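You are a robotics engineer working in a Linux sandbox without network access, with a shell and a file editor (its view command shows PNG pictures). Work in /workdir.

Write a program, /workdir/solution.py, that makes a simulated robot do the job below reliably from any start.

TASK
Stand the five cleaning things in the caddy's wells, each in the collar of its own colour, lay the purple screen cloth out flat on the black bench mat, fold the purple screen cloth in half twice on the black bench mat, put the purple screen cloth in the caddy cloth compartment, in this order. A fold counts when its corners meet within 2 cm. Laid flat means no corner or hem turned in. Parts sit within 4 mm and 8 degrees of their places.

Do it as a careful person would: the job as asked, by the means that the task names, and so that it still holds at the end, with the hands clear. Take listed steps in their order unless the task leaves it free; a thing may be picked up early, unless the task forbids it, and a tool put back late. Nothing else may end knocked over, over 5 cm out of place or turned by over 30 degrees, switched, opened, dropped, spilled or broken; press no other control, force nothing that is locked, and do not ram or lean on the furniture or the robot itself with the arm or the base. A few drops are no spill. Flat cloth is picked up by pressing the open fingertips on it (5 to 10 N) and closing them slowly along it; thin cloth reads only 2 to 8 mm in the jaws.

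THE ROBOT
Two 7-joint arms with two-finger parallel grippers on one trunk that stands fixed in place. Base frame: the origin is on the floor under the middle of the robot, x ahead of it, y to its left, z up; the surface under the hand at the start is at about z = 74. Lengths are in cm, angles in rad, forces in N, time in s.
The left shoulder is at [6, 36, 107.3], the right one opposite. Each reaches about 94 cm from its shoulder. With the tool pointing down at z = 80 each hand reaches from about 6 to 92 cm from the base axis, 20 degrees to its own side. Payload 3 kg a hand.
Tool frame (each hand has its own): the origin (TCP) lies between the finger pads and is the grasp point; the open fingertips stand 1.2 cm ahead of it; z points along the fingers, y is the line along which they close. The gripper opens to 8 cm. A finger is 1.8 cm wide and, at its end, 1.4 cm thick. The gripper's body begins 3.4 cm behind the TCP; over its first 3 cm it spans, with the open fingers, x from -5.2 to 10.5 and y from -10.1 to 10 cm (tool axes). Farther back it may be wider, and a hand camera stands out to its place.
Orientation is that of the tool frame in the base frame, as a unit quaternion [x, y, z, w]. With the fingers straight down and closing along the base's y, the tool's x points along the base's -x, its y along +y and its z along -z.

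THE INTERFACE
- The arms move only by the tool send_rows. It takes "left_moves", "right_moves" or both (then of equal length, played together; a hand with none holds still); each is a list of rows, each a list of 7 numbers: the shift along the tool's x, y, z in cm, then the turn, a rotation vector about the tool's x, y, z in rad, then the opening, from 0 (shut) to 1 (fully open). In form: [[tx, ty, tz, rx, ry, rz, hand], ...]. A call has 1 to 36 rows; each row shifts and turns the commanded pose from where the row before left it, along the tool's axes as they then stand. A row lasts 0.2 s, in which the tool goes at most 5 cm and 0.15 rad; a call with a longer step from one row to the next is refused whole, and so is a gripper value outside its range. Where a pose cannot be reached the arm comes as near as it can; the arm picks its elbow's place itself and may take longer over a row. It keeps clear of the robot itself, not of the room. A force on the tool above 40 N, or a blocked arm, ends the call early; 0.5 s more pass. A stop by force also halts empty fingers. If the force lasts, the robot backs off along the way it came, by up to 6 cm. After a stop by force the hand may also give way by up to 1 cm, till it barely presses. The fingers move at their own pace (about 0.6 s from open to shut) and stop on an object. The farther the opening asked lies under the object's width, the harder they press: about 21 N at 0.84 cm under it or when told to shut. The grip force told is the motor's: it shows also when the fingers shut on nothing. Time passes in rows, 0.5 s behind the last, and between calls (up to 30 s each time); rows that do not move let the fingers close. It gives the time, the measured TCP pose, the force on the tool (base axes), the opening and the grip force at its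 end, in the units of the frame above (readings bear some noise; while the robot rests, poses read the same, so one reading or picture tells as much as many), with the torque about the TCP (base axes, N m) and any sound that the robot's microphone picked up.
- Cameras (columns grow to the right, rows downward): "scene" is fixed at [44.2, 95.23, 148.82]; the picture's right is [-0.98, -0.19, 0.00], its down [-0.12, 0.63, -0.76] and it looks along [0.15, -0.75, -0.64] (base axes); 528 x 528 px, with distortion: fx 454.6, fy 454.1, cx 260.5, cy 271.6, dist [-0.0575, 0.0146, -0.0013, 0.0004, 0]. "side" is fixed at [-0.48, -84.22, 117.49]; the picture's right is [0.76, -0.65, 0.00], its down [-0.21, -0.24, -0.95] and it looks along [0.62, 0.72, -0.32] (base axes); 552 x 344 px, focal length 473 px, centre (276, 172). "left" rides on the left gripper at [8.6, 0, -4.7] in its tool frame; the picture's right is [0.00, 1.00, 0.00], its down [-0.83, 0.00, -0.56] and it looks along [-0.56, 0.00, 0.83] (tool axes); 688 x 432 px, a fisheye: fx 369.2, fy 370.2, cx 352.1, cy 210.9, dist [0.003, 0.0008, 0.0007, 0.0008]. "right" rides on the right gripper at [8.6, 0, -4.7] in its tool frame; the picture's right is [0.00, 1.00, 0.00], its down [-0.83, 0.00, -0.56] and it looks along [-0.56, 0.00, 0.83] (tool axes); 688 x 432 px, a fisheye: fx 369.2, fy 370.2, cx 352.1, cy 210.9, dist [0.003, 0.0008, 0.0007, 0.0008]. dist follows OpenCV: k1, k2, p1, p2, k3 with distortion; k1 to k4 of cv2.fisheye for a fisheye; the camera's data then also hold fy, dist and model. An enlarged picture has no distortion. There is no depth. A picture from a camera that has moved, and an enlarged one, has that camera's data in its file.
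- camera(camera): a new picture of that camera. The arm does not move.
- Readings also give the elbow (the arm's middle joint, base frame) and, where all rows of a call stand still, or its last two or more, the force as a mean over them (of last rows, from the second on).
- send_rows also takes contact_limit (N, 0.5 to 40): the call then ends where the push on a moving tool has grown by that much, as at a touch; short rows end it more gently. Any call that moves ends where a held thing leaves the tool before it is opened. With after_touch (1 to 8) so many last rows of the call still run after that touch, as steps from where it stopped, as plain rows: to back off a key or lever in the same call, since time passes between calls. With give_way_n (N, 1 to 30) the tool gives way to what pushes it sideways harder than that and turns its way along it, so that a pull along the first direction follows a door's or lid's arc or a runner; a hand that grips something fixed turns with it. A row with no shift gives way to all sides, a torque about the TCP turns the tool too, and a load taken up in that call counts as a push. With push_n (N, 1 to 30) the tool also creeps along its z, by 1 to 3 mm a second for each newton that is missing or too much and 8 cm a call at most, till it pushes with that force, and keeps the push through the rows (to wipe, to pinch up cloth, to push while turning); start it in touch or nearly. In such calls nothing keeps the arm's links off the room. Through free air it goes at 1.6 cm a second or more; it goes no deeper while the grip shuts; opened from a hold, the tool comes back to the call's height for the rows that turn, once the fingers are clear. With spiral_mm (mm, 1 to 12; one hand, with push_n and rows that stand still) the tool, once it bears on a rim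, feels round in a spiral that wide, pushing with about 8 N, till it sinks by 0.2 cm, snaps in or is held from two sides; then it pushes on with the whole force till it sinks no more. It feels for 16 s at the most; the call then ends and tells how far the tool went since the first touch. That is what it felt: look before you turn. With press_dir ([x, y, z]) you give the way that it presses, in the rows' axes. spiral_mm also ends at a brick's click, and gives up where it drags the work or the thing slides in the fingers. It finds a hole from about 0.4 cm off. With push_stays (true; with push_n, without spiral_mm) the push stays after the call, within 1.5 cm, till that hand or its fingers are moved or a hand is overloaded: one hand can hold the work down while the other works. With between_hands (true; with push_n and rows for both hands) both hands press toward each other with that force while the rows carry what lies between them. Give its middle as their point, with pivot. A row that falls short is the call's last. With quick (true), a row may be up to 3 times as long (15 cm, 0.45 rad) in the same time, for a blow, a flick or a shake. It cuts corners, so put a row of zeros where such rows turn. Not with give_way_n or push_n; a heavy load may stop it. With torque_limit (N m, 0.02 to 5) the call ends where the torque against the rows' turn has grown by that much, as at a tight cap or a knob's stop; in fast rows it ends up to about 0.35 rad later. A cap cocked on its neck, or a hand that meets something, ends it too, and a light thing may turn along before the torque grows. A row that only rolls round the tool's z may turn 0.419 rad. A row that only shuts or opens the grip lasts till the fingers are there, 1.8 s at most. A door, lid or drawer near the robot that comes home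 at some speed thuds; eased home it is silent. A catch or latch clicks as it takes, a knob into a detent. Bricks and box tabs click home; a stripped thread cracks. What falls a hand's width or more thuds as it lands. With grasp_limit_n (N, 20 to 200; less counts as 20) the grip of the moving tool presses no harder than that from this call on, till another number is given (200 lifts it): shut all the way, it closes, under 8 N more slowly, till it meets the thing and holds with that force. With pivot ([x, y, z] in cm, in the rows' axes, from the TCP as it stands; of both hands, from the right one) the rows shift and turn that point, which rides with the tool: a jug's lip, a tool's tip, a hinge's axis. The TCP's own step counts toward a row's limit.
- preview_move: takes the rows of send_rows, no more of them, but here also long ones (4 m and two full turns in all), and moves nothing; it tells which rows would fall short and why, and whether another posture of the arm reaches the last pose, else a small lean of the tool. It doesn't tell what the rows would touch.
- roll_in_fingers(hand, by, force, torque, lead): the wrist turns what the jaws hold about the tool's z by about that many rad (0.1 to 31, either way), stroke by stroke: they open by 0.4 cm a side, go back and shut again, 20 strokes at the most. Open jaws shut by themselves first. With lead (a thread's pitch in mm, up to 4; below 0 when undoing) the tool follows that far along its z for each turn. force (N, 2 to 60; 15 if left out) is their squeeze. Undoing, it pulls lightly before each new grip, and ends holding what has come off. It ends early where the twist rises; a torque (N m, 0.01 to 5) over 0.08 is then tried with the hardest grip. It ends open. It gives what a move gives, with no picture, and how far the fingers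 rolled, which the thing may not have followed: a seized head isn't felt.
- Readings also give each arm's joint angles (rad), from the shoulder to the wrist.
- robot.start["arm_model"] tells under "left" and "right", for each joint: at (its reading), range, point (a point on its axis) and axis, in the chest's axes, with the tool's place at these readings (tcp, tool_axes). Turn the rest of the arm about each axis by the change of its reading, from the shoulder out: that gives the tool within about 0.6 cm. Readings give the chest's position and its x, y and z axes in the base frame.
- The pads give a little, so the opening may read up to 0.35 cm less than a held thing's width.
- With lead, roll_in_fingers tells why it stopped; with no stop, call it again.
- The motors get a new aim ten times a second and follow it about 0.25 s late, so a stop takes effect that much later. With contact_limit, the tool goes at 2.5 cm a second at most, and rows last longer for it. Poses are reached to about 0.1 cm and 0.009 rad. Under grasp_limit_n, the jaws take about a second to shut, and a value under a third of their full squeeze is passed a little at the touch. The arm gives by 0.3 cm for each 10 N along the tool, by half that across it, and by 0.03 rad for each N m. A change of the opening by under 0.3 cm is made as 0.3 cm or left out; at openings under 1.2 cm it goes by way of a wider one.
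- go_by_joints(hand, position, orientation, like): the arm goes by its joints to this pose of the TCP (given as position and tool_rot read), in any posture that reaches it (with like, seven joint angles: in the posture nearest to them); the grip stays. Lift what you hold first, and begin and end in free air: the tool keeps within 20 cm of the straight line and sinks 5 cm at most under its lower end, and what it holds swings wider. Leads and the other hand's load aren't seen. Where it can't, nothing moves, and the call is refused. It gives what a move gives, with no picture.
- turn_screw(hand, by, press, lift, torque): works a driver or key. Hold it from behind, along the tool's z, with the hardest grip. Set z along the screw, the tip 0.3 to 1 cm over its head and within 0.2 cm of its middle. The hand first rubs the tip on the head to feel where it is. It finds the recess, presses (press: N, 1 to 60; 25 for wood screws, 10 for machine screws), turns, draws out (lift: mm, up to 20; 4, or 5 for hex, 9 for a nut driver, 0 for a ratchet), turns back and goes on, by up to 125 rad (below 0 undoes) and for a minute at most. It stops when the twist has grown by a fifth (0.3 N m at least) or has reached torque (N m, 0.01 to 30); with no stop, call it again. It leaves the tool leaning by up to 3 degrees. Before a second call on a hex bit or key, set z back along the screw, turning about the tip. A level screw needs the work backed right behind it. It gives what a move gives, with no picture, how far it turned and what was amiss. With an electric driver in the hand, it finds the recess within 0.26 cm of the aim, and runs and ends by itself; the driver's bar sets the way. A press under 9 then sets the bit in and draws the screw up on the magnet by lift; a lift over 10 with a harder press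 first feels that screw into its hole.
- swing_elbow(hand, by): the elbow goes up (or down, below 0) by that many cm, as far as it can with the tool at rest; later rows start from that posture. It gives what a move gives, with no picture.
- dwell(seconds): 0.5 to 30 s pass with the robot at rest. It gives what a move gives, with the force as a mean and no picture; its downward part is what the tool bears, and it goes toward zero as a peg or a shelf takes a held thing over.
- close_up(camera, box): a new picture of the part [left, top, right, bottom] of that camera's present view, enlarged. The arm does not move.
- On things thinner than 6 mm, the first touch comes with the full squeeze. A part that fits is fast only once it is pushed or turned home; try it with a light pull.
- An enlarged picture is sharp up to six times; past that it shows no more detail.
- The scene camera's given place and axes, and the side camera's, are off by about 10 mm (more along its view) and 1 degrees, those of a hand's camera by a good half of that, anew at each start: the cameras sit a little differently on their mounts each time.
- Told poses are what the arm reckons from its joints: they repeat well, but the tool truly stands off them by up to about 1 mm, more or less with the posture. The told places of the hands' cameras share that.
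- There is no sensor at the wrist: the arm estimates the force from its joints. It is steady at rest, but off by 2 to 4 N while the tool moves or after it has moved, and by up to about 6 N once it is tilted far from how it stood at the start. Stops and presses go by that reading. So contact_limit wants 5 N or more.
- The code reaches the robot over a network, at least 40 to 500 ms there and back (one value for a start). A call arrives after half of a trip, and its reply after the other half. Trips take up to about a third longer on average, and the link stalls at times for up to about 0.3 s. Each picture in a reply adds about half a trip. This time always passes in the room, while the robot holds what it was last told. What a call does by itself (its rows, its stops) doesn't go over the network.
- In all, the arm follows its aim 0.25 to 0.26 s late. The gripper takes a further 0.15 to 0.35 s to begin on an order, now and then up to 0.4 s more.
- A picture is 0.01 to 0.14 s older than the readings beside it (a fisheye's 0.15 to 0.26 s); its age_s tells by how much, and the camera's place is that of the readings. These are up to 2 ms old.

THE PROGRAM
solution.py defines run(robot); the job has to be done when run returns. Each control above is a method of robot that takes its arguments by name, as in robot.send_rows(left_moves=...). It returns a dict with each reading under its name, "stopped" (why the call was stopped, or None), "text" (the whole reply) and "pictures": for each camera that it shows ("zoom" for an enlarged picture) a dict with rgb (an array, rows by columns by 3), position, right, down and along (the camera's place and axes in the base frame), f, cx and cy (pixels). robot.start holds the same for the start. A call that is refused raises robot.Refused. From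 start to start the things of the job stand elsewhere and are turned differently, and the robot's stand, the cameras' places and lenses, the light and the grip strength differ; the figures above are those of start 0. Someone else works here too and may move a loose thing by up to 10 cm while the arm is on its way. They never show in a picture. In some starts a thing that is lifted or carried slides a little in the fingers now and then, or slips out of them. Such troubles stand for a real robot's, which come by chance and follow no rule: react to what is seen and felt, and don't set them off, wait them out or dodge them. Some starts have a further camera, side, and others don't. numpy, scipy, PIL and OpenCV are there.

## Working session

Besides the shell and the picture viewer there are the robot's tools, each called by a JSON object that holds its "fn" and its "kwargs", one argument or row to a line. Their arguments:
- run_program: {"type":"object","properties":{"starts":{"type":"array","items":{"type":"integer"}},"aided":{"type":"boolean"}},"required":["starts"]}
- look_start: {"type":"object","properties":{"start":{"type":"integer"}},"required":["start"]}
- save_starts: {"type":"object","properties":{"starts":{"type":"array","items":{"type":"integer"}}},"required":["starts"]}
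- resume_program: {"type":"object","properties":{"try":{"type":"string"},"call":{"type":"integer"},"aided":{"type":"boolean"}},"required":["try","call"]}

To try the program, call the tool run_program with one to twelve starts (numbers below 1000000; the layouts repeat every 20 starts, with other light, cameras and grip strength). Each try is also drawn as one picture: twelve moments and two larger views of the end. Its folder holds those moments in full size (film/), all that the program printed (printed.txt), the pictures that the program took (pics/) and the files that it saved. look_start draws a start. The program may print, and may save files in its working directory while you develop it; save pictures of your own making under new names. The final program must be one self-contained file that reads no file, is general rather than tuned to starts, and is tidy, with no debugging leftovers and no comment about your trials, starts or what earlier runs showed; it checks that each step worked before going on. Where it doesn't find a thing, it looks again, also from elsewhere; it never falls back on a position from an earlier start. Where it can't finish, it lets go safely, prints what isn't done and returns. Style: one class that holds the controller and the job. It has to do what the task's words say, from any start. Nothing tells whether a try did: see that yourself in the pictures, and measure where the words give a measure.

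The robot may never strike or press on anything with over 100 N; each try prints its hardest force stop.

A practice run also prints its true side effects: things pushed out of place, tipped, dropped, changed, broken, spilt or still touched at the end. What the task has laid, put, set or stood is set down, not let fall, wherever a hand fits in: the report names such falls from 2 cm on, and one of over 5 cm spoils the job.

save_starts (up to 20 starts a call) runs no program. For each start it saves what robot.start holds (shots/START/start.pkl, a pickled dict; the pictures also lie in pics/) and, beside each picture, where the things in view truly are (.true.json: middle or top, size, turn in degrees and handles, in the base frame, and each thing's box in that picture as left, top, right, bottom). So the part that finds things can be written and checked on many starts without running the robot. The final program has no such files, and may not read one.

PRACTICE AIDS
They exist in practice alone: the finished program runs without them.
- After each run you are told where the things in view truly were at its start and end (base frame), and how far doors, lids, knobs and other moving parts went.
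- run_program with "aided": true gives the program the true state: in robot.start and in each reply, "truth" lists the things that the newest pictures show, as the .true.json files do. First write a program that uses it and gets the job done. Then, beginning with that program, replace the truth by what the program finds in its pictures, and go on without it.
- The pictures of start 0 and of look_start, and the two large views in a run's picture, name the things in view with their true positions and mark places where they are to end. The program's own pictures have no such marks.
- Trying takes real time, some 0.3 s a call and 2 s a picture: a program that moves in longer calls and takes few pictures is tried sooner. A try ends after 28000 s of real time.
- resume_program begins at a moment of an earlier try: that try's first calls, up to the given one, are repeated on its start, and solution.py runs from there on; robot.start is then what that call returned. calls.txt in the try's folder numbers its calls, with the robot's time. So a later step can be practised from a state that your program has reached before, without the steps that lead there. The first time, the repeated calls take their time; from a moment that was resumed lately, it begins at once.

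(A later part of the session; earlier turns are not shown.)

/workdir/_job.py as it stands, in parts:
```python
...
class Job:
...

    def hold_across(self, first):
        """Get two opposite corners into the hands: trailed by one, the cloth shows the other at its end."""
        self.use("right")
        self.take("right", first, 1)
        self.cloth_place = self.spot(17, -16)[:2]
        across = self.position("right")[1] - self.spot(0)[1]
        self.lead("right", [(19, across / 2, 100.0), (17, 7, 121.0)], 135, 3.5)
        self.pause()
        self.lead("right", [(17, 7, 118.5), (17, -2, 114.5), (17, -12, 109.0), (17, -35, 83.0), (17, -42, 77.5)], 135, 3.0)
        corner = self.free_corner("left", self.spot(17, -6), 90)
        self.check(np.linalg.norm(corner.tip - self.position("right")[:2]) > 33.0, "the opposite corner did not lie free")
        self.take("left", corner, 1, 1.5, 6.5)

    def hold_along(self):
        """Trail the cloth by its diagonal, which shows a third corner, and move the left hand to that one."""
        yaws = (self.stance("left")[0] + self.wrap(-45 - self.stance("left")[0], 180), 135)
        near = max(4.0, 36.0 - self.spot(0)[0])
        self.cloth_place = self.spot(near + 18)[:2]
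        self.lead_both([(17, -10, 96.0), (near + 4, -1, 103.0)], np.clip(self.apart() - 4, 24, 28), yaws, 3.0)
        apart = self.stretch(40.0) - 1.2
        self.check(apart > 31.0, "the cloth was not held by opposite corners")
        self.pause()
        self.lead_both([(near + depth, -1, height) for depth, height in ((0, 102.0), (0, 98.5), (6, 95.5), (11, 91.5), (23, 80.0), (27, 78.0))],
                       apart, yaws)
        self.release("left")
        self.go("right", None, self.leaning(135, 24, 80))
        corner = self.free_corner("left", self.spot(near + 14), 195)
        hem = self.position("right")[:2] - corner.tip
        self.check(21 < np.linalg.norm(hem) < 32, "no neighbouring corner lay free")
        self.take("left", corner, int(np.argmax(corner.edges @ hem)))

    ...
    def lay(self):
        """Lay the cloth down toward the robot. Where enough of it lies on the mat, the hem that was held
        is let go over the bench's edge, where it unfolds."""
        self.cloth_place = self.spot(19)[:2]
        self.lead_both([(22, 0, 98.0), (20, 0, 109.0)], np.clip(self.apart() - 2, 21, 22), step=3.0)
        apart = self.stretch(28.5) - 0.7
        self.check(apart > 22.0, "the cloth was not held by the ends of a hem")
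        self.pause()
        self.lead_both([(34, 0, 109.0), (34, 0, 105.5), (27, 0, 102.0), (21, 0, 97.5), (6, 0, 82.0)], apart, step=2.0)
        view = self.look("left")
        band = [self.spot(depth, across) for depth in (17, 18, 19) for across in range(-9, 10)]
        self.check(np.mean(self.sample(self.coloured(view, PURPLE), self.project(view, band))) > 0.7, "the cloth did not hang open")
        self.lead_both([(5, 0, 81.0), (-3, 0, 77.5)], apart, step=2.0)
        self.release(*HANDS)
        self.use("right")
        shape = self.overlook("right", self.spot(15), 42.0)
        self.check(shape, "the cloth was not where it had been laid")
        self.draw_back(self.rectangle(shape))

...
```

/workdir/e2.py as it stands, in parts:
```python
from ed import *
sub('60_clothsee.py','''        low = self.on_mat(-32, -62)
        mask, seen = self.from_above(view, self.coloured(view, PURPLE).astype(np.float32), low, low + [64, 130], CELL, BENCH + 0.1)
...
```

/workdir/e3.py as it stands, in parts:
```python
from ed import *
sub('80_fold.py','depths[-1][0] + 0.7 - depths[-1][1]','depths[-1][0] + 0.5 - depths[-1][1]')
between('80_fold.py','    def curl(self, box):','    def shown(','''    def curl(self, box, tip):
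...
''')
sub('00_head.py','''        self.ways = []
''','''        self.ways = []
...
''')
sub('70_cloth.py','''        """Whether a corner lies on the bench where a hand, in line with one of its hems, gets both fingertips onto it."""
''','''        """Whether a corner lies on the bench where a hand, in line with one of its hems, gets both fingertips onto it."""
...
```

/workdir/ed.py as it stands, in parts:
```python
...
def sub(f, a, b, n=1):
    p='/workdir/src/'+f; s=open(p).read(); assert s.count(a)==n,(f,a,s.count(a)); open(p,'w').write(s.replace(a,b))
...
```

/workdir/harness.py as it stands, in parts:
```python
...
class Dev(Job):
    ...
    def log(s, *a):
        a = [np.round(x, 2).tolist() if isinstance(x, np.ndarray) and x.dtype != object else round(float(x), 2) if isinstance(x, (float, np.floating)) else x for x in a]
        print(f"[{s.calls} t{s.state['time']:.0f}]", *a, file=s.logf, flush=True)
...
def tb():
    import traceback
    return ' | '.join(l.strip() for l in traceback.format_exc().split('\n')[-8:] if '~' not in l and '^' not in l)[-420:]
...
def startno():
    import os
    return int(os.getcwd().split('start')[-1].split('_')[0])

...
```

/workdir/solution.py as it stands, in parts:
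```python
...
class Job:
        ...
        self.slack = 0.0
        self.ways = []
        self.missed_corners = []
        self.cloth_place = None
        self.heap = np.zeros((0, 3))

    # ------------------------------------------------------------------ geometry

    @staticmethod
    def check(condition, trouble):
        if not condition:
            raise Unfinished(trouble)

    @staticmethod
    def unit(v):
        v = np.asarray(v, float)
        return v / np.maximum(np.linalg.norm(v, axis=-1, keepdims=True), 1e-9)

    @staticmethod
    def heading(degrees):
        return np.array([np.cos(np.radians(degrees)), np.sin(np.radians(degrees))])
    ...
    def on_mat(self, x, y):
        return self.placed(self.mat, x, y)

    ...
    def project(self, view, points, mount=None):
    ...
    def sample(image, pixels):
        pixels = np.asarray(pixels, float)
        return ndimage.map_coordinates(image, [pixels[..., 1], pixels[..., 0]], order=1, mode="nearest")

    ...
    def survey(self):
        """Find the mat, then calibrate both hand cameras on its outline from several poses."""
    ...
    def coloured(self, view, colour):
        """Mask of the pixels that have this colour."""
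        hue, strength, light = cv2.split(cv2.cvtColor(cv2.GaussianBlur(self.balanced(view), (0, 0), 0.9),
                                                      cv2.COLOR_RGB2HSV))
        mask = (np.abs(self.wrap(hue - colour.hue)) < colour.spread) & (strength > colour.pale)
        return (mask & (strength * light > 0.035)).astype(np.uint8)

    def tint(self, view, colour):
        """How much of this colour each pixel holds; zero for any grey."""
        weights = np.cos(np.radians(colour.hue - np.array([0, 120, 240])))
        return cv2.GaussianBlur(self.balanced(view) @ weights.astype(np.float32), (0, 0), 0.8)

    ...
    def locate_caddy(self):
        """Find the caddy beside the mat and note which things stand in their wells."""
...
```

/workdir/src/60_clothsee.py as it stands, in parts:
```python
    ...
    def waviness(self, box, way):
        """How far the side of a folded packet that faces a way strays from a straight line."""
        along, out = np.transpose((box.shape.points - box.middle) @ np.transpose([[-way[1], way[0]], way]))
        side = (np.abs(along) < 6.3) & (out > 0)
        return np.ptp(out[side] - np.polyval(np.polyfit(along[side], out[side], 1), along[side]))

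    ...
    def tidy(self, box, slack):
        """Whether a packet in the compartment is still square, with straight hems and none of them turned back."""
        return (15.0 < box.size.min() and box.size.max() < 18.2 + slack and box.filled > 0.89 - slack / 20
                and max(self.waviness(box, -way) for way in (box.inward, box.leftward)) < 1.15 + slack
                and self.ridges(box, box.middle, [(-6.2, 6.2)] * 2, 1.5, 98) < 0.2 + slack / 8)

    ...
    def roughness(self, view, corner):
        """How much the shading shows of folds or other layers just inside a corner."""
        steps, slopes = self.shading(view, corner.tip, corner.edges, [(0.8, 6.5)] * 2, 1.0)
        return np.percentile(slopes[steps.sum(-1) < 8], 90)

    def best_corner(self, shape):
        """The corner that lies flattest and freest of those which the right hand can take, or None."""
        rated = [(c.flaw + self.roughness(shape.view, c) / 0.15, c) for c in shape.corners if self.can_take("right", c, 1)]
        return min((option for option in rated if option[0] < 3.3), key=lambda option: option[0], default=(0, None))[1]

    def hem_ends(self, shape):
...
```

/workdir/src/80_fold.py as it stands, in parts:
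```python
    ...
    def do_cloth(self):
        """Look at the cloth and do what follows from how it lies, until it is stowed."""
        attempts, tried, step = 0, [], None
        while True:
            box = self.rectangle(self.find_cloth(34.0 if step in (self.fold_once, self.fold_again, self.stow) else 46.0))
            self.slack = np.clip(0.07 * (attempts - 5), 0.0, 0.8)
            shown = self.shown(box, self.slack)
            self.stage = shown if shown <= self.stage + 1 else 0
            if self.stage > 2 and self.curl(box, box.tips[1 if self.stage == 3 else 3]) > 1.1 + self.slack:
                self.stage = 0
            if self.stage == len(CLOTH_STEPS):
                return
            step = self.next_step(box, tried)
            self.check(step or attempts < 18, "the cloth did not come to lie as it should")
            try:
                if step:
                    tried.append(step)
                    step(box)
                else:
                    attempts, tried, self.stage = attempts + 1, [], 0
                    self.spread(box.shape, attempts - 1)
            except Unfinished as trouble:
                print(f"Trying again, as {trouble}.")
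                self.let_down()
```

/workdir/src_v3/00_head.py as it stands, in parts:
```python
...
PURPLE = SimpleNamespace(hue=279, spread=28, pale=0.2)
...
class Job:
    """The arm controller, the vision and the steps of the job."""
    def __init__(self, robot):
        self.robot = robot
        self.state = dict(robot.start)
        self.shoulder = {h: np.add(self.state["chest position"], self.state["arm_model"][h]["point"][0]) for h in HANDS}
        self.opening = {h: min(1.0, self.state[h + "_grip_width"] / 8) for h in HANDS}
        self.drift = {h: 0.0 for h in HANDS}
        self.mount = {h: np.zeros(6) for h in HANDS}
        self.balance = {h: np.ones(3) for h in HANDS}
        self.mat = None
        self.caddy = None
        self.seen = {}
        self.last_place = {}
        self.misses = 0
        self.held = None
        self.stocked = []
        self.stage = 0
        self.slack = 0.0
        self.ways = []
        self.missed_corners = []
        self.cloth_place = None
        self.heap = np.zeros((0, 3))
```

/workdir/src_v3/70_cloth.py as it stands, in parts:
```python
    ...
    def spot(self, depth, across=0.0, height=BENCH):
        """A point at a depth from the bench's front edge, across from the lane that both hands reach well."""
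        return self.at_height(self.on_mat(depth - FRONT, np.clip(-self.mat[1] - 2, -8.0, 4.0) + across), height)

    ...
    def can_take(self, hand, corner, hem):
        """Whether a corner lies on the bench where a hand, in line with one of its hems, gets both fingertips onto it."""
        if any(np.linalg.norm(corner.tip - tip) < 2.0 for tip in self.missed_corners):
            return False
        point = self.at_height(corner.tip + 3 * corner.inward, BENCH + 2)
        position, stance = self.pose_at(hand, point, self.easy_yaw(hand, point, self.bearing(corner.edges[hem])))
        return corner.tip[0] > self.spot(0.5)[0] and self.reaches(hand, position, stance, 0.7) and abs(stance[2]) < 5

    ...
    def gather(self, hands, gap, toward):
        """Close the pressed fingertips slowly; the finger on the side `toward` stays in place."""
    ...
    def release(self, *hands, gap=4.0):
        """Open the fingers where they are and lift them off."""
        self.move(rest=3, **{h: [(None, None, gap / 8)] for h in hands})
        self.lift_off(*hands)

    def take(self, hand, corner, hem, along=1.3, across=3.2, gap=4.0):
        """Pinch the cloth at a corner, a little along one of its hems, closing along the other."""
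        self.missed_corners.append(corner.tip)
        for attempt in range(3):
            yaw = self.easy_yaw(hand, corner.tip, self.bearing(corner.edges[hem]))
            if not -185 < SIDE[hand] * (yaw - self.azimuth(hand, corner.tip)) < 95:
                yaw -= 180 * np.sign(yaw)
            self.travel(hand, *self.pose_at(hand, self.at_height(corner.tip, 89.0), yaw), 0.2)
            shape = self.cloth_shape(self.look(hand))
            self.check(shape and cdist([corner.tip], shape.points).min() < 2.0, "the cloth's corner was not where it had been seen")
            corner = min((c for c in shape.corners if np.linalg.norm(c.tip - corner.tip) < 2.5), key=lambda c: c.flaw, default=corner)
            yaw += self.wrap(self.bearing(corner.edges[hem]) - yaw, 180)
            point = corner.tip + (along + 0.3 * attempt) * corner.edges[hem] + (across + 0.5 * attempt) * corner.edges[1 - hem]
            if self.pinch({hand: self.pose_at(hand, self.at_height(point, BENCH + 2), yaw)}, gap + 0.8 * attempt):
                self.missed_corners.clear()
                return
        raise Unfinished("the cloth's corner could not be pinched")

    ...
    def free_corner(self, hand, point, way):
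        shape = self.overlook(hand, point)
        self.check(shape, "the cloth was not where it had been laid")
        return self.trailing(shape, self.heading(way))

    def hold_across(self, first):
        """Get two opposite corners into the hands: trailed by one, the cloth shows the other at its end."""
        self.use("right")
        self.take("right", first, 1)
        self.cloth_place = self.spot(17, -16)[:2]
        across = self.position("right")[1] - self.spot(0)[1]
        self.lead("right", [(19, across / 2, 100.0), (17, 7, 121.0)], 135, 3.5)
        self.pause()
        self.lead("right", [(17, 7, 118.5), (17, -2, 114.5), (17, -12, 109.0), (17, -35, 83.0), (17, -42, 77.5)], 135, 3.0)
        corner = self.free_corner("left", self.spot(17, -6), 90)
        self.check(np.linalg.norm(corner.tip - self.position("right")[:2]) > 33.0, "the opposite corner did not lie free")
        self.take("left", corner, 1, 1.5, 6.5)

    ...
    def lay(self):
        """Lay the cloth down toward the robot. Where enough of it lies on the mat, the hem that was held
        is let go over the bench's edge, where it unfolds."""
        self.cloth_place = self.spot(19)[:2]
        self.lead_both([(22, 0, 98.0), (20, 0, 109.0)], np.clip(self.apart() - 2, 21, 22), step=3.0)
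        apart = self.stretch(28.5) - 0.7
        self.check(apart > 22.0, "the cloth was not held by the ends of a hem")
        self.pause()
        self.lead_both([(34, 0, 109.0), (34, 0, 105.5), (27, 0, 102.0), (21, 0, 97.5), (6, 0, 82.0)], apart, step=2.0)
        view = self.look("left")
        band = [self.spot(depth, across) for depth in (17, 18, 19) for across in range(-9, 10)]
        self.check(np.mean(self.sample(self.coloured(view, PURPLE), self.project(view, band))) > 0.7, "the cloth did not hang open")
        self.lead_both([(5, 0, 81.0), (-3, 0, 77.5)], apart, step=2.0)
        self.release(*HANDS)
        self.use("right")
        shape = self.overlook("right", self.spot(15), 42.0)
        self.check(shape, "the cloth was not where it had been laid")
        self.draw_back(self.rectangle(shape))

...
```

```bash
cd /workdir && cat ed.py && python3 - <<'E'
from ed import *
sub('70_cloth.py','''        self.check(np.mean(self.sample(self.coloured(view, PURPLE), self.project(view, band))) > 0.7, "the cloth did not hang open")''',
'''        self.check(np.mean(self.sample(self.tint(view, PURPLE), self.project(view, band)) > 0.05) > 0.7, "the cloth did not hang open")''')
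sub('60_clothsee.py','''max(self.waviness(box, -way) for way in (box.inward, box.leftward))''','''max(self.waviness(box, way) for way in (box.inward, -box.leftward))''')
sub('60_clothsee.py','''        """The corner that lies flattest and freest of those which the right hand can take, or None."""
        rated = [(c.flaw + self.roughness(shape.view, c) / 0.15, c) for c in shape.corners if self.can_take("right", c, 1)]
        return min((option for option in rated if option[0] < 3.3), key=lambda option: option[0], default=(0, None))[1]
''','''        """The corner that lies flattest and freest of those which the right hand can take, or None. As a fold's
        end looks like a corner too, one that is known to be loose is preferred."""
        rated = [(c.flaw + self.roughness(shape.view, c) / 0.15, c) for c in shape.corners if self.can_take("right", c, 1)]
        options = [(rating - 1.5 * self.among(c, self.loose_corners, 3.0), c) for rating, c in rated if rating < 3.3]
        return min(options, key=lambda option: option[0], default=(0, None))[1]
''')
sub('60_clothsee.py','''    def best_corner(self, shape):''','''    @staticmethod
    def among(corner, tips, within):
        return any(np.linalg.norm(corner.tip - tip) < within for tip in tips)

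    def best_corner(self, shape):''')
sub('70_cloth.py','''        if any(np.linalg.norm(corner.tip - tip) < 2.0 for tip in self.missed_corners):''','''        if self.among(corner, self.missed_corners, 2.0):''')
sub('70_cloth.py','''                self.missed_corners.clear()
''','''                self.missed_corners, self.loose_corners = [], []
''')
sub('70_cloth.py','''        corner = self.free_corner("left", self.spot(17, -6), 90)
''','''        corner = self.free_corner("left", self.spot(17, -6), 90)
        self.loose_corners = [corner.tip]
''')
sub('80_fold.py','''                else:
                    attempts, tried, self.stage''','''                else:
                    if self.fold_once in tried:
                        self.loose_corners = [box.tips[1]]
                    attempts, tried, self.stage''')
sub('80_fold.py','attempts < 18','attempts < 26')
sub('00_head.py','''        self.missed_corners = []
''','''        self.missed_corners = []
        self.loose_corners = []
''')
E
diff -r src_v3 src | grep -c '^[<>]'
cat > exp13.py <<'E'
def run(robot):
    j = Dev(robot); n = j.N = startno(); j.cap = 900
    count = [0]
    def curl(box, tip):
        r = Job.curl(j, box, tip); count[0] += 1
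        j.log('FORCED packet rejection', r)
        return 9.0
    def nip(hands, gap, toward=(0.0, 0.0)):
        import inspect
        if inspect.stack()[1].function == 'fold_again' and (n + count[0]) % 2:
            count[0] += 1
            j.gather(hands, gap, toward); j.release(*hands); j.log('FORCED missed pinch'); return False
        return Job.nip(j, hands, gap, toward)
    j.curl, j.nip = curl, nip
    try:
        j.survey(); j.locate_caddy(); j.cloth_place = j.on_mat(-3, -41)
        j.do_cloth(); j.log('DONE')
    except Exception as e:
        j.log(tb())
    j.log('END')
E
python3 dev.py exp13.py && python3 -c "import ast;ast.parse(open('solution.py').read())"
```

```text
import re
def sub(f, a, b, n=1):
    p='/workdir/src/'+f; s=open(p).read(); assert s.count(a)==n,(f,a,s.count(a)); open(p,'w').write(s.replace(a,b))
def between(f, a, b, new):
    p='/workdir/src/'+f; s=open(p).read(); i=s.index(a); k=s.index(b,i+1) if b else len(s); open(p,'w').write(s[:i]+new+s[k:])
24
```

{"fn": "run_program", "kwargs": {
  "starts": [440,441,443,444,447,448,450,451,453,454,456,459],
  "aided": true
}}

```text
start 440: the program ran to its end; ended at 900 s after 375 calls; force stops 0; side effects: none; picture: runs/071_start440/film.png
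truly, at the start (base frame, cm): blue screen spray middle [46.2, -47.1, 79.5], turned -112.0 degrees; red screen brush middle [45.6, 38.8, 78.5], turned -114.0 degrees; green polish jar middle [47.3, 32.1, 76.9], turned 23.0 degrees; yellow swab tube middle [47.9, -37.4, 78.0], turned 66.0 degrees; orange dust blower middle [80.0, -42.7, 79.2], turned -68.0 degrees; purple screen cloth middle [64.8, -40.9, 76.1], its own corners [[56.8, -34.7, 76.5], [64.1, -39.6, 74.1], [70.8, -41.9, 74.1], [63.9, -32.5, 74.1]], 19% lying open; black bench mat top [66.4, -4.0, 74.0], turned -90.0 degrees; caddy cloth compartment top [62.6, 38.5, 74.5], turned 90.0 degrees; screen care caddy middle [65.2, 38.5, 75.5], turned -90.0 degrees
truly, at the end (base frame, cm): blue screen spray middle [46.2, -47.1, 79.5], turned -112.0 degrees; red screen brush middle [45.6, 38.8, 78.5], turned -114.0 degrees; green polish jar middle [47.3, 32.1, 76.9], turned 23.0 degrees; yellow swab tube middle [47.9, -37.4, 78.0], turned 66.0 degrees; orange dust blower middle [80.0, -42.7, 79.2], turned -68.0 degrees; purple screen cloth middle [50.7, -1.1, 73.4], its own corners [[66.0, 14.3, 74.1], [39.2, 10.9, 68.7], [40.4, -10.2, 67.4], [63.8, -11.3, 75.8]], 70% lying open; black bench mat top [66.4, -4.0, 74.0], turned -90.0 degrees; caddy cloth compartment top [62.6, 38.5, 74.5], turned 90.0 degrees; grey replacement remote middle [53.7, 60.5, 74.9], turned 2.0 degrees; screen care caddy middle [65.2, 38.5, 75.5], turned -90.0 degrees

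start 441: the program ran to its end; ended at 906 s after 346 calls; force stops 0; side effects: sc cloth is still touched; picture: runs/071_start441/film.png
truly, at the start (base frame, cm): blue screen spray middle [52.9, -37.1, 79.5], turned 47.0 degrees; red screen brush middle [52.3, 38.4, 78.5], turned -95.0 degrees; green polish jar middle [54.9, 53.0, 76.9], turned -134.0 degrees; yellow swab tube middle [50.2, -42.6, 78.0], turned 51.0 degrees; orange dust blower middle [78.0, -52.9, 79.2], turned 18.0 degrees; purple screen cloth middle [65.9, -50.5, 76.0], its own corners [[61.2, -40.0, 76.0], [65.8, -48.4, 74.1], [73.6, -52.0, 74.1], [67.4, -43.0, 74.5]], 21% lying open; black bench mat top [71.5, -4.0, 74.0], turned -90.0 degrees; caddy cloth compartment top [67.6, 38.5, 74.5], turned 90.0 degrees; screen care caddy middle [70.2, 38.5, 75.5], turned -90.0 degrees
truly, at the end (base frame, cm): blue screen spray middle [52.9, -37.1, 79.5], turned 47.0 degrees; red screen brush middle [52.3, 38.4, 78.5], turned -95.0 degrees; green polish jar middle [54.9, 53.0, 76.9], turned -134.0 degrees; yellow swab tube middle [50.2, -42.6, 78.0], turned 51.0 degrees; orange dust blower middle [78.0, -52.9, 79.2], turned 18.0 degrees; purple screen cloth middle [66.1, 0.5, 98.3], its own corners [[65.8, -16.1, 87.5], [65.7, 13.5, 82.1], [64.4, 16.7, 107.5], [65.8, -12.1, 101.0]], 10% lying open; black bench mat top [71.5, -4.0, 74.0], turned -90.0 degrees; caddy cloth compartment top [67.6, 38.5, 74.5], turned 90.0 degrees; screen care caddy middle [70.2, 38.5, 75.5], turned -90.0 degrees

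start 443: the program ran to its end; ended at 902 s after 367 calls; force stops 0; side effects: sc cloth is still touched; picture: runs/071_start443/film.png
truly, at the start (base frame, cm): blue screen spray middle [52.3, -22.4, 79.5], turned 48.0 degrees; red screen brush middle [54.4, 55.9, 78.5], turned -82.0 degrees; green polish jar middle [53.1, 45.2, 76.9], turned -123.0 degrees; yellow swab tube middle [55.7, -29.7, 78.0], turned 136.0 degrees; orange dust blower middle [80.6, -28.7, 79.2], turned 29.0 degrees; purple screen cloth middle [70.9, -33.6, 75.9], its own corners [[67.1, -23.6, 76.6], [70.9, -31.4, 74.1], [77.2, -35.2, 74.1], [69.5, -25.8, 77.5]], 21% lying open; black bench mat top [71.4, 11.0, 74.0], turned -90.0 degrees; caddy cloth compartment top [67.6, 53.5, 74.5], turned 90.0 degrees; screen care caddy middle [70.2, 53.5, 75.5], turned -90.0 degrees
truly, at the end (base frame, cm): blue screen spray middle [52.3, -22.4, 79.5], turned 48.0 degrees; red screen brush middle [54.4, 55.9, 78.5], turned -82.0 degrees; green polish jar middle [53.1, 45.2, 76.9], turned -123.0 degrees; yellow swab tube middle [55.7, -29.6, 78.0], turned 139.0 degrees; orange dust blower middle [80.6, -28.7, 79.2], turned 29.0 degrees; purple screen cloth middle [54.7, 3.1, 93.8], its own corners [[54.9, -13.0, 100.2], [56.0, 0.7, 81.2], [51.5, 20.1, 98.1], [55.2, 5.2, 83.6]], 23% lying open; black bench mat top [71.4, 11.0, 74.0], turned -90.0 degrees; caddy cloth compartment top [67.6, 53.5, 74.5], turned 90.0 degrees

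start 444: the program ran to its end; ended at 901 s after 375 calls; force stops 0; side effects: sc cloth is still touched; picture: runs/071_start444/film.png
truly, at the start (base frame, cm): blue screen spray middle [47.3, -37.8, 79.5], turned 33.0 degrees; red screen brush middle [49.3, 45.7, 78.5], turned -85.0 degrees; green polish jar middle [47.3, 37.3, 76.9], turned -100.0 degrees; yellow swab tube middle [45.0, -48.3, 78.0], turned 116.0 degrees; orange dust blower middle [91.5, -34.7, 79.2], turned 56.0 degrees; purple screen cloth middle [66.7, -43.5, 76.2], its own corners [[62.6, -32.7, 76.5], [68.1, -41.2, 74.1], [72.1, -45.5, 74.2], [63.6, -35.9, 78.2]], 18% lying open; black bench mat top [66.4, 1.0, 74.0], turned -90.0 degrees; caddy cloth compartment top [62.6, 43.5, 74.5], turned 90.0 degrees; screen care caddy middle [65.2, 43.5, 75.5], turned -90.0 degrees
truly, at the end (base frame, cm): blue screen spray middle [47.3, -37.8, 79.5], turned 33.0 degrees; red screen brush middle [49.3, 45.7, 78.5], turned -85.0 degrees; green polish jar middle [47.3, 37.3, 76.9], turned -100.0 degrees; yellow swab tube middle [45.0, -48.3, 78.0], turned 116.0 degrees; orange dust blower middle [91.5, -34.7, 79.2], turned 56.0 degrees; purple screen cloth middle [55.3, -1.9, 74.2], its own corners [[47.8, 13.9, 74.1], [48.1, -17.4, 74.6], [48.1, -17.1, 74.6], [48.2, 13.2, 75.3]], 51% lying open; black bench mat top [66.4, 1.0, 74.0], turned -90.0 degrees; caddy cloth compartment top [62.6, 43.5, 74.5], turned 90.0 degrees; green feed bar middle [46.9, 14.0, 45.7], turned 0.0 degrees; backlight pan middle [63.5, 1.0, 45.3], turned -90.0 degrees; short light strip middle [63.9, -18.4, 45.6], turned -180.0 degrees; screen care caddy middle [65.2, 43.5, 75.5], turned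 -90.0 degrees; green job board middle [70.7, 1.0, 44.0], turned -90.0 degrees; grey replacement remote middle [53.7, 65.5, 74.9], turned 2.0 degrees

start 447: the program ran to its end; ended at 903 s after 356 calls; force stops 0; side effects: sc cloth is still touched; picture: runs/071_start447/film.png
truly, at the start (base frame, cm): blue screen spray middle [49.1, -35.5, 79.5], turned 11.0 degrees; red screen brush middle [47.2, 45.0, 78.5], turned -73.0 degrees; green polish jar middle [45.9, 50.3, 76.9], turned 178.0 degrees; yellow swab tube middle [73.3, -47.1, 78.0], turned -119.0 degrees; orange dust blower middle [85.0, -34.5, 79.2], turned -141.0 degrees; purple screen cloth middle [60.2, -44.7, 76.0], its own corners [[55.2, -34.9, 76.9], [61.2, -42.7, 74.1], [67.1, -46.8, 74.1], [60.3, -38.4, 76.3]], 19% lying open; black bench mat top [66.4, 1.0, 74.0], turned -90.0 degrees; caddy cloth compartment top [62.6, 43.5, 74.5], turned 90.0 degrees; screen care caddy middle [65.2, 43.5, 75.5], turned -90.0 degrees
truly, at the end (base frame, cm): blue screen spray middle [49.1, -35.5, 79.5], turned 11.0 degrees; red screen brush middle [47.2, 45.0, 78.5], turned -73.0 degrees; green polish jar middle [45.9, 50.3, 76.9], turned 178.0 degrees; yellow swab tube middle [73.3, -47.1, 78.0], turned -119.0 degrees; orange dust blower middle [85.0, -34.5, 79.2], turned -141.0 degrees; purple screen cloth middle [61.3, -1.4, 95.0], its own corners [[60.3, 10.2, 106.3], [61.7, 11.8, 80.9], [61.3, -14.5, 81.0], [60.5, -13.8, 106.2]], 12% lying open; black bench mat top [66.4, 1.0, 74.0], turned -90.0 degrees; caddy cloth compartment top [62.6, 43.5, 74.5], turned 90.0 degrees

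start 448: the program ran to its end; ended at 906 s after 324 calls; force stops 0; side effects: sc cloth is still touched; picture: runs/071_start448/film.png
truly, at the start (base frame, cm): blue screen spray middle [45.0, -40.4, 79.5], turned 75.0 degrees; red screen brush middle [44.3, 36.7, 78.5], turned -84.0 degrees; green polish jar middle [48.6, 53.1, 76.9], turned 142.0 degrees; yellow swab tube middle [40.5, -45.1, 78.0], turned 85.0 degrees; orange dust blower middle [71.6, -41.4, 79.2], turned 130.0 degrees; purple screen cloth middle [60.8, -41.1, 76.2], its own corners [[52.2, -34.9, 76.1], [59.9, -39.4, 74.1], [68.0, -42.4, 74.1], [59.4, -32.7, 74.7]], 20% lying open; black bench mat top [61.4, -4.0, 74.0], turned -90.0 degrees; caddy cloth compartment top [57.6, 38.5, 74.5], turned 90.0 degrees; screen care caddy middle [60.2, 38.5, 75.5], turned -90.0 degrees
truly, at the end (base frame, cm): blue screen spray middle [45.0, -40.4, 79.5], turned 75.0 degrees; red screen brush middle [44.3, 36.7, 78.5], turned -84.0 degrees; green polish jar middle [48.6, 53.1, 76.9], turned 142.0 degrees; yellow swab tube middle [40.5, -45.1, 78.0], turned 85.0 degrees; orange dust blower middle [71.6, -41.4, 79.2], turned 130.0 degrees; purple screen cloth middle [48.5, -3.2, 75.8], its own corners [[61.4, -19.6, 74.1], [43.8, -15.2, 78.5], [43.0, 13.4, 79.4], [62.5, 11.5, 74.1]], 67% lying open; black bench mat top [61.4, -4.0, 74.0], turned -90.0 degrees; caddy cloth compartment top [57.6, 38.5, 74.5], turned 90.0 degrees; screen care caddy middle [60.2, 38.5, 75.5], turned -90.0 degrees

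start 450: the program ran to its end; ended at 901 s after 361 calls; force stops 0; side effects: sc cloth is still touched; picture: runs/071_start450/film.png
truly, at the start (base frame, cm): blue screen spray middle [56.6, -24.3, 79.5], turned -117.0 degrees; red screen brush middle [52.0, 57.4, 78.5], turned -97.0 degrees; green polish jar middle [49.4, 46.8, 76.9], turned 10.0 degrees; yellow swab tube middle [58.4, -37.7, 78.0], turned 145.0 degrees; orange dust blower middle [80.7, -26.3, 79.2], turned -57.0 degrees; purple screen cloth middle [68.5, -34.3, 75.7], its own corners [[63.3, -23.6, 75.9], [67.3, -31.1, 74.1], [77.2, -40.3, 74.1], [71.5, -26.5, 74.2]], 25% lying open; black bench mat top [71.4, 11.0, 74.0], turned -90.0 degrees; caddy cloth compartment top [67.6, 53.5, 74.5], turned 90.0 degrees; screen care caddy middle [70.2, 53.5, 75.5], turned -90.0 degrees
truly, at the end (base frame, cm): blue screen spray middle [56.6, -24.3, 79.5], turned -117.0 degrees; red screen brush middle [52.0, 57.4, 78.5], turned -97.0 degrees; green polish jar middle [49.4, 46.8, 76.9], turned 10.0 degrees; yellow swab tube middle [58.4, -37.7, 78.0], turned 145.0 degrees; orange dust blower middle [80.1, -26.5, 79.2], turned -56.0 degrees; purple screen cloth middle [60.2, 3.1, 74.2], its own corners [[52.8, -12.7, 74.1], [52.8, 18.8, 74.1], [52.9, 18.5, 74.7], [52.8, -12.4, 74.2]], 51% lying open; black bench mat top [71.4, 11.0, 74.0], turned -90.0 degrees; caddy cloth compartment top [67.6, 53.5, 74.5], turned 90.0 degrees; white support pin middle [51.9, 2.9, 45.4], turned 90.0 degrees; white support pin middle [51.9, 7.5, 45.4], turned 90.0 degrees; white support pin middle [51.9, -1.7, 45.4], turned 90.0 degrees; white support pin middle [51.9, -6.3, 45.4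], turned 90.0 degrees; white support pin middle [51.9, -10.9, 45.4], turned 90.0 degrees; backlight pan middle [68.5, 11.0, 45.3], turned -90.0 degrees; short light strip middle [68.9, -8.4, 45.6], turned -180.0 degrees; green feed bar middle [51.9, 24.0, 45.7], turned 0.0 degrees

start 451: the program ran to its end; ended at 901 s after 401 calls; force stops 0; side effects: none; picture: runs/071_start451/film.png
truly, at the start (base frame, cm): blue screen spray middle [51.3, -39.4, 79.5], turned 42.0 degrees; red screen brush middle [46.5, 35.5, 78.5], turned -110.0 degrees; green polish jar middle [47.9, 49.7, 76.9], turned 70.0 degrees; yellow swab tube middle [50.8, -32.0, 78.0], turned 141.0 degrees; orange dust blower middle [84.8, -34.6, 79.2], turned 163.0 degrees; purple screen cloth middle [61.3, -40.0, 75.9], its own corners [[54.5, -30.9, 75.9], [61.8, -39.1, 74.1], [66.6, -44.5, 74.1], [64.1, -29.7, 74.1]], 24% lying open; black bench mat top [66.4, 1.0, 74.0], turned -90.0 degrees; caddy cloth compartment top [62.6, 43.5, 74.5], turned 90.0 degrees; screen care caddy middle [65.2, 43.5, 75.5], turned -90.0 degrees
truly, at the end (base frame, cm): blue screen spray middle [51.3, -39.4, 79.5], turned 42.0 degrees; red screen brush middle [46.5, 35.5, 78.5], turned -110.0 degrees; green polish jar middle [47.9, 49.7, 76.9], turned 70.0 degrees; yellow swab tube middle [50.8, -32.0, 78.0], turned 141.0 degrees; orange dust blower middle [84.8, -34.6, 79.2], turned 163.0 degrees; purple screen cloth middle [50.1, -1.9, 73.0], its own corners [[41.1, -17.1, 66.2], [40.7, 12.5, 66.9], [64.7, 14.0, 74.1], [64.6, -17.3, 74.7]], 76% lying open; black bench mat top [66.4, 1.0, 74.0], turned -90.0 degrees; caddy cloth compartment top [62.6, 43.5, 74.5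], turned 90.0 degrees; green feed bar middle [46.9, 14.0, 45.7], turned 0.0 degrees

start 453: the program ran to its end; ended at 905 s after 366 calls; force stops 0; side effects: none; picture: runs/071_start453/film.png
truly, at the start (base frame, cm): blue screen spray middle [52.1, -57.9, 79.5], turned 126.0 degrees; red screen brush middle [46.4, 24.9, 78.5], turned -70.0 degrees; green polish jar middle [45.4, 40.0, 76.9], turned -111.0 degrees; yellow swab tube middle [47.2, -51.8, 78.0], turned -130.0 degrees; orange dust blower middle [88.9, -42.6, 79.2], turned 137.0 degrees; purple screen cloth middle [68.0, -51.6, 75.6], its own corners [[60.5, -41.6, 76.2], [65.9, -48.8, 74.1], [73.8, -53.1, 74.1], [68.6, -43.6, 74.1]], 26% lying open; black bench mat top [66.5, -9.0, 74.0], turned -90.0 degrees; caddy cloth compartment top [62.6, 33.5, 74.5], turned 90.0 degrees
truly, at the end (base frame, cm): blue screen spray middle [52.1, -57.9, 79.5], turned 126.0 degrees; red screen brush middle [46.4, 24.9, 78.5], turned -70.0 degrees; green polish jar middle [45.4, 40.0, 76.9], turned -111.0 degrees; yellow swab tube middle [47.2, -51.8, 78.0], turned -130.0 degrees; orange dust blower middle [88.9, -42.6, 79.2], turned 137.0 degrees; purple screen cloth middle [56.8, -34.3, 75.0], its own corners [[59.1, -48.4, 74.1], [57.1, -49.1, 74.2], [62.4, -28.9, 74.1], [60.3, -31.2, 74.0]], 37% lying open; black bench mat top [66.5, -9.0, 74.0], turned -90.0 degrees; caddy cloth compartment top [62.6, 33.5, 74.5], turned 90.0 degrees; grey replacement remote middle [53.7, 55.5, 74.9], turned 2.0 degrees; screen care caddy middle [65.2, 33.5, 75.5], turned -90.0 degrees; red tape gun middle [61.0, 66.1, 76.9], turned 0.0 degrees

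start 454: the program ran to its end; ended at 901 s after 365 calls; force stops 0; side effects: sc cloth is still touched; picture: runs/071_start454/film.png
truly, at the start (base frame, cm): blue screen spray middle [44.0, -36.5, 79.5], turned 14.0 degrees; red screen brush middle [44.8, 45.5, 78.5], turned -96.0 degrees; green polish jar middle [47.2, 34.6, 76.9], turned 151.0 degrees; yellow swab tube middle [51.2, -46.9, 78.0], turned -176.0 degrees; orange dust blower middle [93.2, -43.1, 79.2], turned 143.0 degrees; purple screen cloth middle [63.8, -41.0, 76.2], its own corners [[57.5, -31.9, 76.2], [63.8, -38.7, 74.1], [71.2, -40.7, 74.2], [61.8, -36.6, 76.4]], 18% lying open; black bench mat top [66.4, 1.0, 74.0], turned -90.0 degrees; caddy cloth compartment top [62.6, 43.5, 74.5], turned 90.0 degrees; screen care caddy middle [65.2, 43.5, 75.5], turned -90.0 degrees
truly, at the end (base frame, cm): blue screen spray middle [44.0, -36.5, 79.5], turned 14.0 degrees; red screen brush middle [44.8, 45.5, 78.5], turned -96.0 degrees; green polish jar middle [47.2, 34.6, 76.9], turned 151.0 degrees; yellow swab tube middle [49.5, -46.2, 78.0], turned 175.0 degrees; orange dust blower middle [93.2, -43.1, 79.2], turned 143.0 degrees; purple screen cloth middle [55.3, -2.0, 74.2], its own corners [[47.7, 13.5, 74.1], [48.1, -17.7, 74.1], [48.0, -17.3, 74.2], [47.9, 13.2, 74.2]], 50% lying open; black bench mat top [66.4, 1.0, 74.0], turned -90.0 degrees; caddy cloth compartment top [62.6, 43.5, 74.5], turned 90.0 degrees; green feed bar middle [46.9, 14.0, 45.7], turned 0.0 degrees; screen care caddy middle [65.2, 43.5, 75.5], turned -90.0 degrees; green job board middle [70.7, 1.0, 44.0], turned -90.0 degrees; grey replacement remote middle [53.7, 65.5, 74.9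], turned 2.0 degrees

start 456: the program ran to its end; ended at 905 s after 377 calls; force stops 0; side effects: none; picture: runs/071_start456/film.png
truly, at the start (base frame, cm): blue screen spray middle [49.0, -44.2, 79.5], turned 11.0 degrees; red screen brush middle [47.2, 42.1, 78.5], turned -93.0 degrees; green polish jar middle [47.5, 56.6, 76.9], turned 54.0 degrees; yellow swab tube middle [50.1, -31.9, 78.0], turned 110.0 degrees; orange dust blower middle [83.3, -42.2, 79.2], turned 60.0 degrees; purple screen cloth middle [61.5, -43.7, 75.9], its own corners [[55.4, -34.0, 76.0], [62.1, -41.3, 74.1], [70.2, -45.8, 74.1], [59.0, -36.4, 78.3]], 22% lying open; black bench mat top [66.4, 1.0, 74.0], turned -90.0 degrees; caddy cloth compartment top [62.6, 43.5, 74.5], turned 90.0 degrees; screen care caddy middle [65.2, 43.5, 75.5], turned -90.0 degrees; caddy leaflet middle [89.6, 54.0, 87.3], turned -90.0 degrees
truly, at the end (base frame, cm): blue screen spray middle [49.0, -44.2, 79.5], turned 11.0 degrees; red screen brush middle [47.2, 42.1, 78.5], turned -93.0 degrees; green polish jar middle [47.5, 56.6, 76.9], turned 54.0 degrees; yellow swab tube middle [50.1, -31.9, 78.0], turned 110.0 degrees; orange dust blower middle [83.3, -42.2, 79.2], turned 60.0 degrees; purple screen cloth middle [61.6, -0.5, 74.1], its own corners [[77.6, -15.9, 74.2], [75.8, 14.0, 74.0], [45.7, 15.0, 74.3], [46.0, -16.3, 74.1]], 100% lying open; black bench mat top [66.4, 1.0, 74.0], turned -90.0 degrees; caddy cloth compartment top [62.6, 43.5, 74.5], turned 90.0 degrees; screen care caddy middle [65.2, 43.5, 75.5], turned -90.0 degrees; short light strip middle [63.9, 20.4, 45.6], turned 0.0 degrees; short light strip middle [63.9, 25.0, 45.6],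 turned -180.0 degrees; short light strip middle [63.9, 29.6, 45.6], turned 0.0 degrees; green job board middle [70.7, 1.0, 44.0], turned -90.0 degrees; backlight pan middle [63.5, 1.0, 45.3], turned -90.0 degrees; caddy leaflet middle [89.6, 54.0, 87.3], turned -90.0 degrees; green feed bar middle [46.9, 14.0, 45.7], turned 0.0 degrees

start 459: the program ran to its end; ended at 901 s after 354 calls; force stops 0; side effects: none; picture: runs/071_start459/film.png
truly, at the start (base frame, cm): blue screen spray middle [50.8, -35.8, 79.5], turned 96.0 degrees; red screen brush middle [52.4, 51.0, 78.5], turned -96.0 degrees; green polish jar middle [52.4, 39.7, 76.9], turned 94.0 degrees; yellow swab tube middle [55.8, -31.7, 78.0], turned -172.0 degrees; orange dust blower middle [79.0, -29.4, 79.2], turned 10.0 degrees; purple screen cloth middle [70.5, -37.7, 75.8], its own corners [[68.2, -26.3, 77.4], [70.5, -35.1, 74.1], [76.0, -45.3, 74.1], [75.6, -30.0, 74.5]], 24% lying open; black bench mat top [71.4, 6.0, 74.0], turned -90.0 degrees; caddy cloth compartment top [67.6, 48.5, 74.5], turned 90.0 degrees; screen care caddy middle [70.2, 48.5, 75.5], turned -90.0 degrees
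truly, at the end (base frame, cm): blue screen spray middle [50.8, -35.8, 79.5], turned 96.0 degrees; red screen brush middle [52.4, 51.0, 78.5], turned -96.0 degrees; green polish jar middle [52.4, 39.7, 76.9], turned 94.0 degrees; yellow swab tube middle [55.8, -31.7, 78.0], turned -172.0 degrees; orange dust blower middle [79.0, -29.4, 79.2], turned 10.0 degrees; purple screen cloth middle [65.5, -31.6, 75.3], its own corners [[65.0, -16.0, 74.1], [57.7, -35.4, 74.1], [61.7, -33.9, 74.1], [68.1, -20.5, 74.1]], 31% lying open; black bench mat top [71.4, 6.0, 74.0], turned -90.0 degrees; caddy cloth compartment top [67.6, 48.5, 74.5], turned 90.0 degrees; green signal board middle [63.2, -69.0, 76.3], turned 0.0 degrees; screen care caddy middle [70.2, 48.5, 75.5], turned -90.0 degrees; slim speaker middle [78.2, -73.5, 75.2], turned -87.0 degrees; grey replacement remote middle [58.7, 70.5, 74.9], turned 2.0 degrees
```

```bash
cd /workdir && python3 seq.py 71 | sed 's/hold_across/HA/g; s/hold_along/HL/g; s/draw_back/db/g; s/fold_once/F1/g; s/fold_again/F2/g' | cut -c1-1100
```

```text
start440 | 21:B0(0.19) 4/0.5 toss 35/0.4 HA s36.1 26/0.2 HL s26.2 | 81:B0(0.73) db lay | 92:B1(0.99) F1 | 109:B2(0.51)d0.8 F2 | 135:B3(0.27)d0.8 38/0.0 HA s39.4 25/0.1 HL s26.1 | 190:B0(0.66) db lay | 200:B0(0.8) take_hem s28.4 | 226:B0(0.77) db lay | 237:B1(0.99) smooth | 244:B1(0.99) F1 | 261:B2(0.51)d0.6 !not_be_pinched | 284:B2(0.49)d0.6 F2 | 323:B3(0.27)d1.1 39/0.1 HA s36.6 23/1.2 HL s24.3 END900
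start441 | 21:B0(0.21) 8/0.2 toss 39/0.6 HA s39.7 29/0.3 HL s28.4 | 80:B0(0.76) db lay | 91:B1(0.99) F1 | 108:B2(0.52)d0.5 !not_be_pinched | 129:B0(0.49) take_hem s28.4 | 155:B0(0.78) db lay | 166:B1(1.0) F1 | 182:B2(0.52)d0.6 F2 | 210:B3(0.26)d1.1 37/2.8 pf !had_been_seen | 246:B0(0.43) 37/3.0 pf !had_been_seen | 276:B0(0.4) pf !be_taken_up | 289:B0(0.4) 11/6.4 toss 34/0.4 HA s36.8 31/0.1 HL s28.3 END906
start443 | 21:B0(0.21) 8/0.1 toss 38/1.9 HA s39.8 23/0.1 pf HL s24.7 !not_hang_open | 90:B0(0.26) 27/0.3 !not_lie_free | 109:B0(0.31) 8/11.3 toss 27/0.2 !not_lie_free | 137:B0(0.26) !had_been_seen | 142:B0(0.26) 9/2.7 toss 26/0.2 !not_lie_free | 171:B0(0.33) 38/0.4 HA s39.0 24/0.6 HL s28.1 | 224:B0(0.65) db lay | 234:B0(0.81) !on_the_way | 259:B0(0.3) 27/5.0 !not_lie_free | 278:B0(0.28) 6/0.4 toss 31/0.3 !not_lie_free | 308:B0(0.33) 36/0.4 HA s34.1 7/0.2 !corner_lay_free | 347:B0(0.53) 40/0.0 HA END902
start444 | 21:B0(0.18) 10/0.4 toss 36/0.3 HA s39.2 29/0.2 HL s28.5 | 81:B0(0.77) db lay | 92:B1(0.99) F1 | 109:B2(0.5)d0.4 LOST F2 | 148:B3(0.27)d2.2 41/0.3 HA s39.4 24/0.4 HL s26.3 | 204:B0(0.81) db lay | 215:B0(0.98) smooth | 225:B0(0.98) smooth | 235:B0(0.98) take_hem s28.5 | 263:B0(0.76) db lay | 274:B1(1.0) F1 | 292:B2(0.51)d1.6 !not_be_pinched | 314:B0(0.48) take_hem s28.4 | 340:B0(0.77) db lay | 351:B1(1.0) F1 | 367:B2(0.51)d1.4 END901
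start447 | 21:B0(0.19) 12/0.3 toss 40/0.2 HA s39.2 29/0.2 HL s28.6 | 81:B0(0.77) db lay | 92:B1(1.0) F1 | 109:B2(0.5)d0.4 !not_be_pinched | 130:B2(0.5)d0.7 !would_have_met BLOCK | 163:B0(0.42) 38/0.4 pf HA s38.2 23/0.7 HL s26.6 | 222:B0(0.67) db lay | 232:B0(0.84) take_hem s28.5 | 258:B0(0.76) db lay | 269:B1(1.0) F1 | 285:B2(0.5)d0.5 LOST F2 | 313:B3(0.26)d1.1 39/0.1 HA s39.7 30/0.2 HL END903
start448 | 21:B0(0.2) 1/0.3 toss pf pf pf | 62:B0(0.34) 37/0.3 HA s34.0 24/0.4 HL s25.1 | 109:B0(0.74) db lay | 121:B0(0.98) smooth | 126:B0(0.98) take_hem s28.4 | 157:B0(0.73) db lay | 168:B1(1.0) smooth | 177:B1(1.0) F1 | 193:B2(0.51)d0.7 F2 | 219:B0(0.3) 28/0.5 !not_lie_free | 238:B0(0.33) 41/0.3 HA s39.1 23/1.1 HL s28.3 | 287:B0(0.81) db lay | 298:B0(0.96) smooth | 303:B0(0.96) take_hem s28.3 END906
start450 | 21:B0(0.25) 5/0.3 toss 39/0.4 HA s37.9 29/0.2 HL s28.6 | 79:B0(0.76) db lay | 90:B1(1.0) F1 | 107:B2(0.51)d0.7 F2 | 132:B3(0.27)d1.2 39/0.3 HA s39.8 29/0.3 HL s28.6 | 185:B0(0.77) db lay | 196:B1(1.0) smooth | 201:B1(1.0) F1 | 217:B2(0.51)d0.6 !not_be_pinched | 238:B2(0.5)d0.6 F2 | 265:B3(0.26)d1.1 39/0.8 LOST HA s39.0 30/0.5 HL s28.5 | 324:B0(0.77) db lay | 335:B1(1.0) F1 | 351:B2(0.51)d0.7 END900
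start451 | 21:B0(0.24) 8/1.8 toss 39/0.3 HA s38.3 29/0.3 HL s28.5 | 81:B0(0.76) db lay | 93:B1(1.0) F1 | 109:B2(0.5)d0.4 !not_be_pinched | 132:B2(0.5)d0.4 F2 | 172:B3(0.25)d4.5 40/0.5 LOST HA s39.8 24/0.9 HL s25.9 | 228:B0(0.72) db lay | 239:B1(0.97) smooth | 246:B1(0.97) F1 | 262:B0(0.51) take_hem s28.4 | 288:B0(0.77) db lay | 299:B1(1.0) smooth | 307:B1(1.0) F1 | 325:B2(0.51)d1.4 LOST !not_be_pinched | 346:B2(0.48)d1.4 | 378:B2(0.5)d1.4 take_hem s28.5 END901
start453 | 21:B0(0.26) 16/0.3 toss 35/0.3 HA s34.0 24/0.1 HL s25.8 | 78:B0(0.67) db lay | 92:B0(0.97) smooth | 101:B0(0.97) smooth | 116:B0(0.97) !reach_the_cloth | 141:B0(0.97) smooth | 150:B0(0.97) smooth | 159:B0(0.97) 39/0.6 HA s34.9 28/0.1 HL s28.5 | 210:B0(0.77) db lay | 221:B1(0.99) F1 | 237:B2(0.51)d0.6 !not_be_pinched | 260:B0(0.49) take_hem s28.5 | 288:B0(0.79) db lay | 299:B1(1.0) F1 | 315:B2(0.52)d0.6 F2 | 342:B3(0.26)d0.9 30/13.2 !not_lie_free END905
start454 | 21:B0(0.18) 10/0.2 toss pf 37/0.1 HA s38.1 30/0.1 HL s28.4 | 92:B0(0.75) db lay | 103:B1(1.0) F1 | 119:B2(0.5)d0.5 F2 | 156:B3(0.26)d1.0 36/3.7 HA s33.5 29/1.9 HL s28.3 | 213:B0(0.69) db lay | 225:B0(0.9) take_hem s28.4 | 253:B0(0.75) db lay | 264:B1(1.0) F1 | 280:B2(0.51)d0.5 !not_be_pinched | 304:B0(0.48) take_hem s28.4 | 332:B0(0.77) db lay | 343:B1(1.0) F1 | 359:B2(0.51)d0.4 END901
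start456 | 21:B0(0.22) 8/1.6 toss 36/3.0 HA s34.8 28/0.1 pf HL s28.5 | 91:B0(0.72) db lay | 102:B1(1.0) smooth | 107:B1(1.0) F1 | 123:B2(0.51)d0.8 F2 | 148:B3(0.27)d1.1 40/0.4 pf pf HA s38.1 29/0.4 HL s28.3 | 221:B0(0.75) db lay | 232:B1(1.0) F1 | 250:B2(0.5)d0.9 !not_be_pinched | 271:B2(0.48)d0.8 F2 | 300:B3(0.26)d1.8 39/0.9 HA s39.7 29/0.2 HL s28.5 | 355:B0(0.79) db lay | 366:B0(1.0) smooth | 374:B0(1.0) END905
start459 | 21:B0(0.24) 2/0.1 toss 29/0.4 !not_lie_free | 50:B0(0.36) 33/0.5 pf HA s34.7 23/0.4 HL s25.0 | 111:B0(0.71) db lay | 123:B1(0.99) F1 | 139:B2(0.52)d0.8 !not_be_pinched | 160:B0(0.49) take_hem s28.4 | 187:B0(0.78) db lay | 198:B1(1.0) F1 | 214:B2(0.53)d0.6 F2 | 252:B3(0.26)d1.0 40/1.6 HA s39.8 25/0.4 HL s26.2 !not_hang_open | 308:B0(0.28) 28/0.3 !not_lie_free | 328:B0(0.34) 28/0.3 !not_lie_free | 346:B0(0.3) pf END901
```

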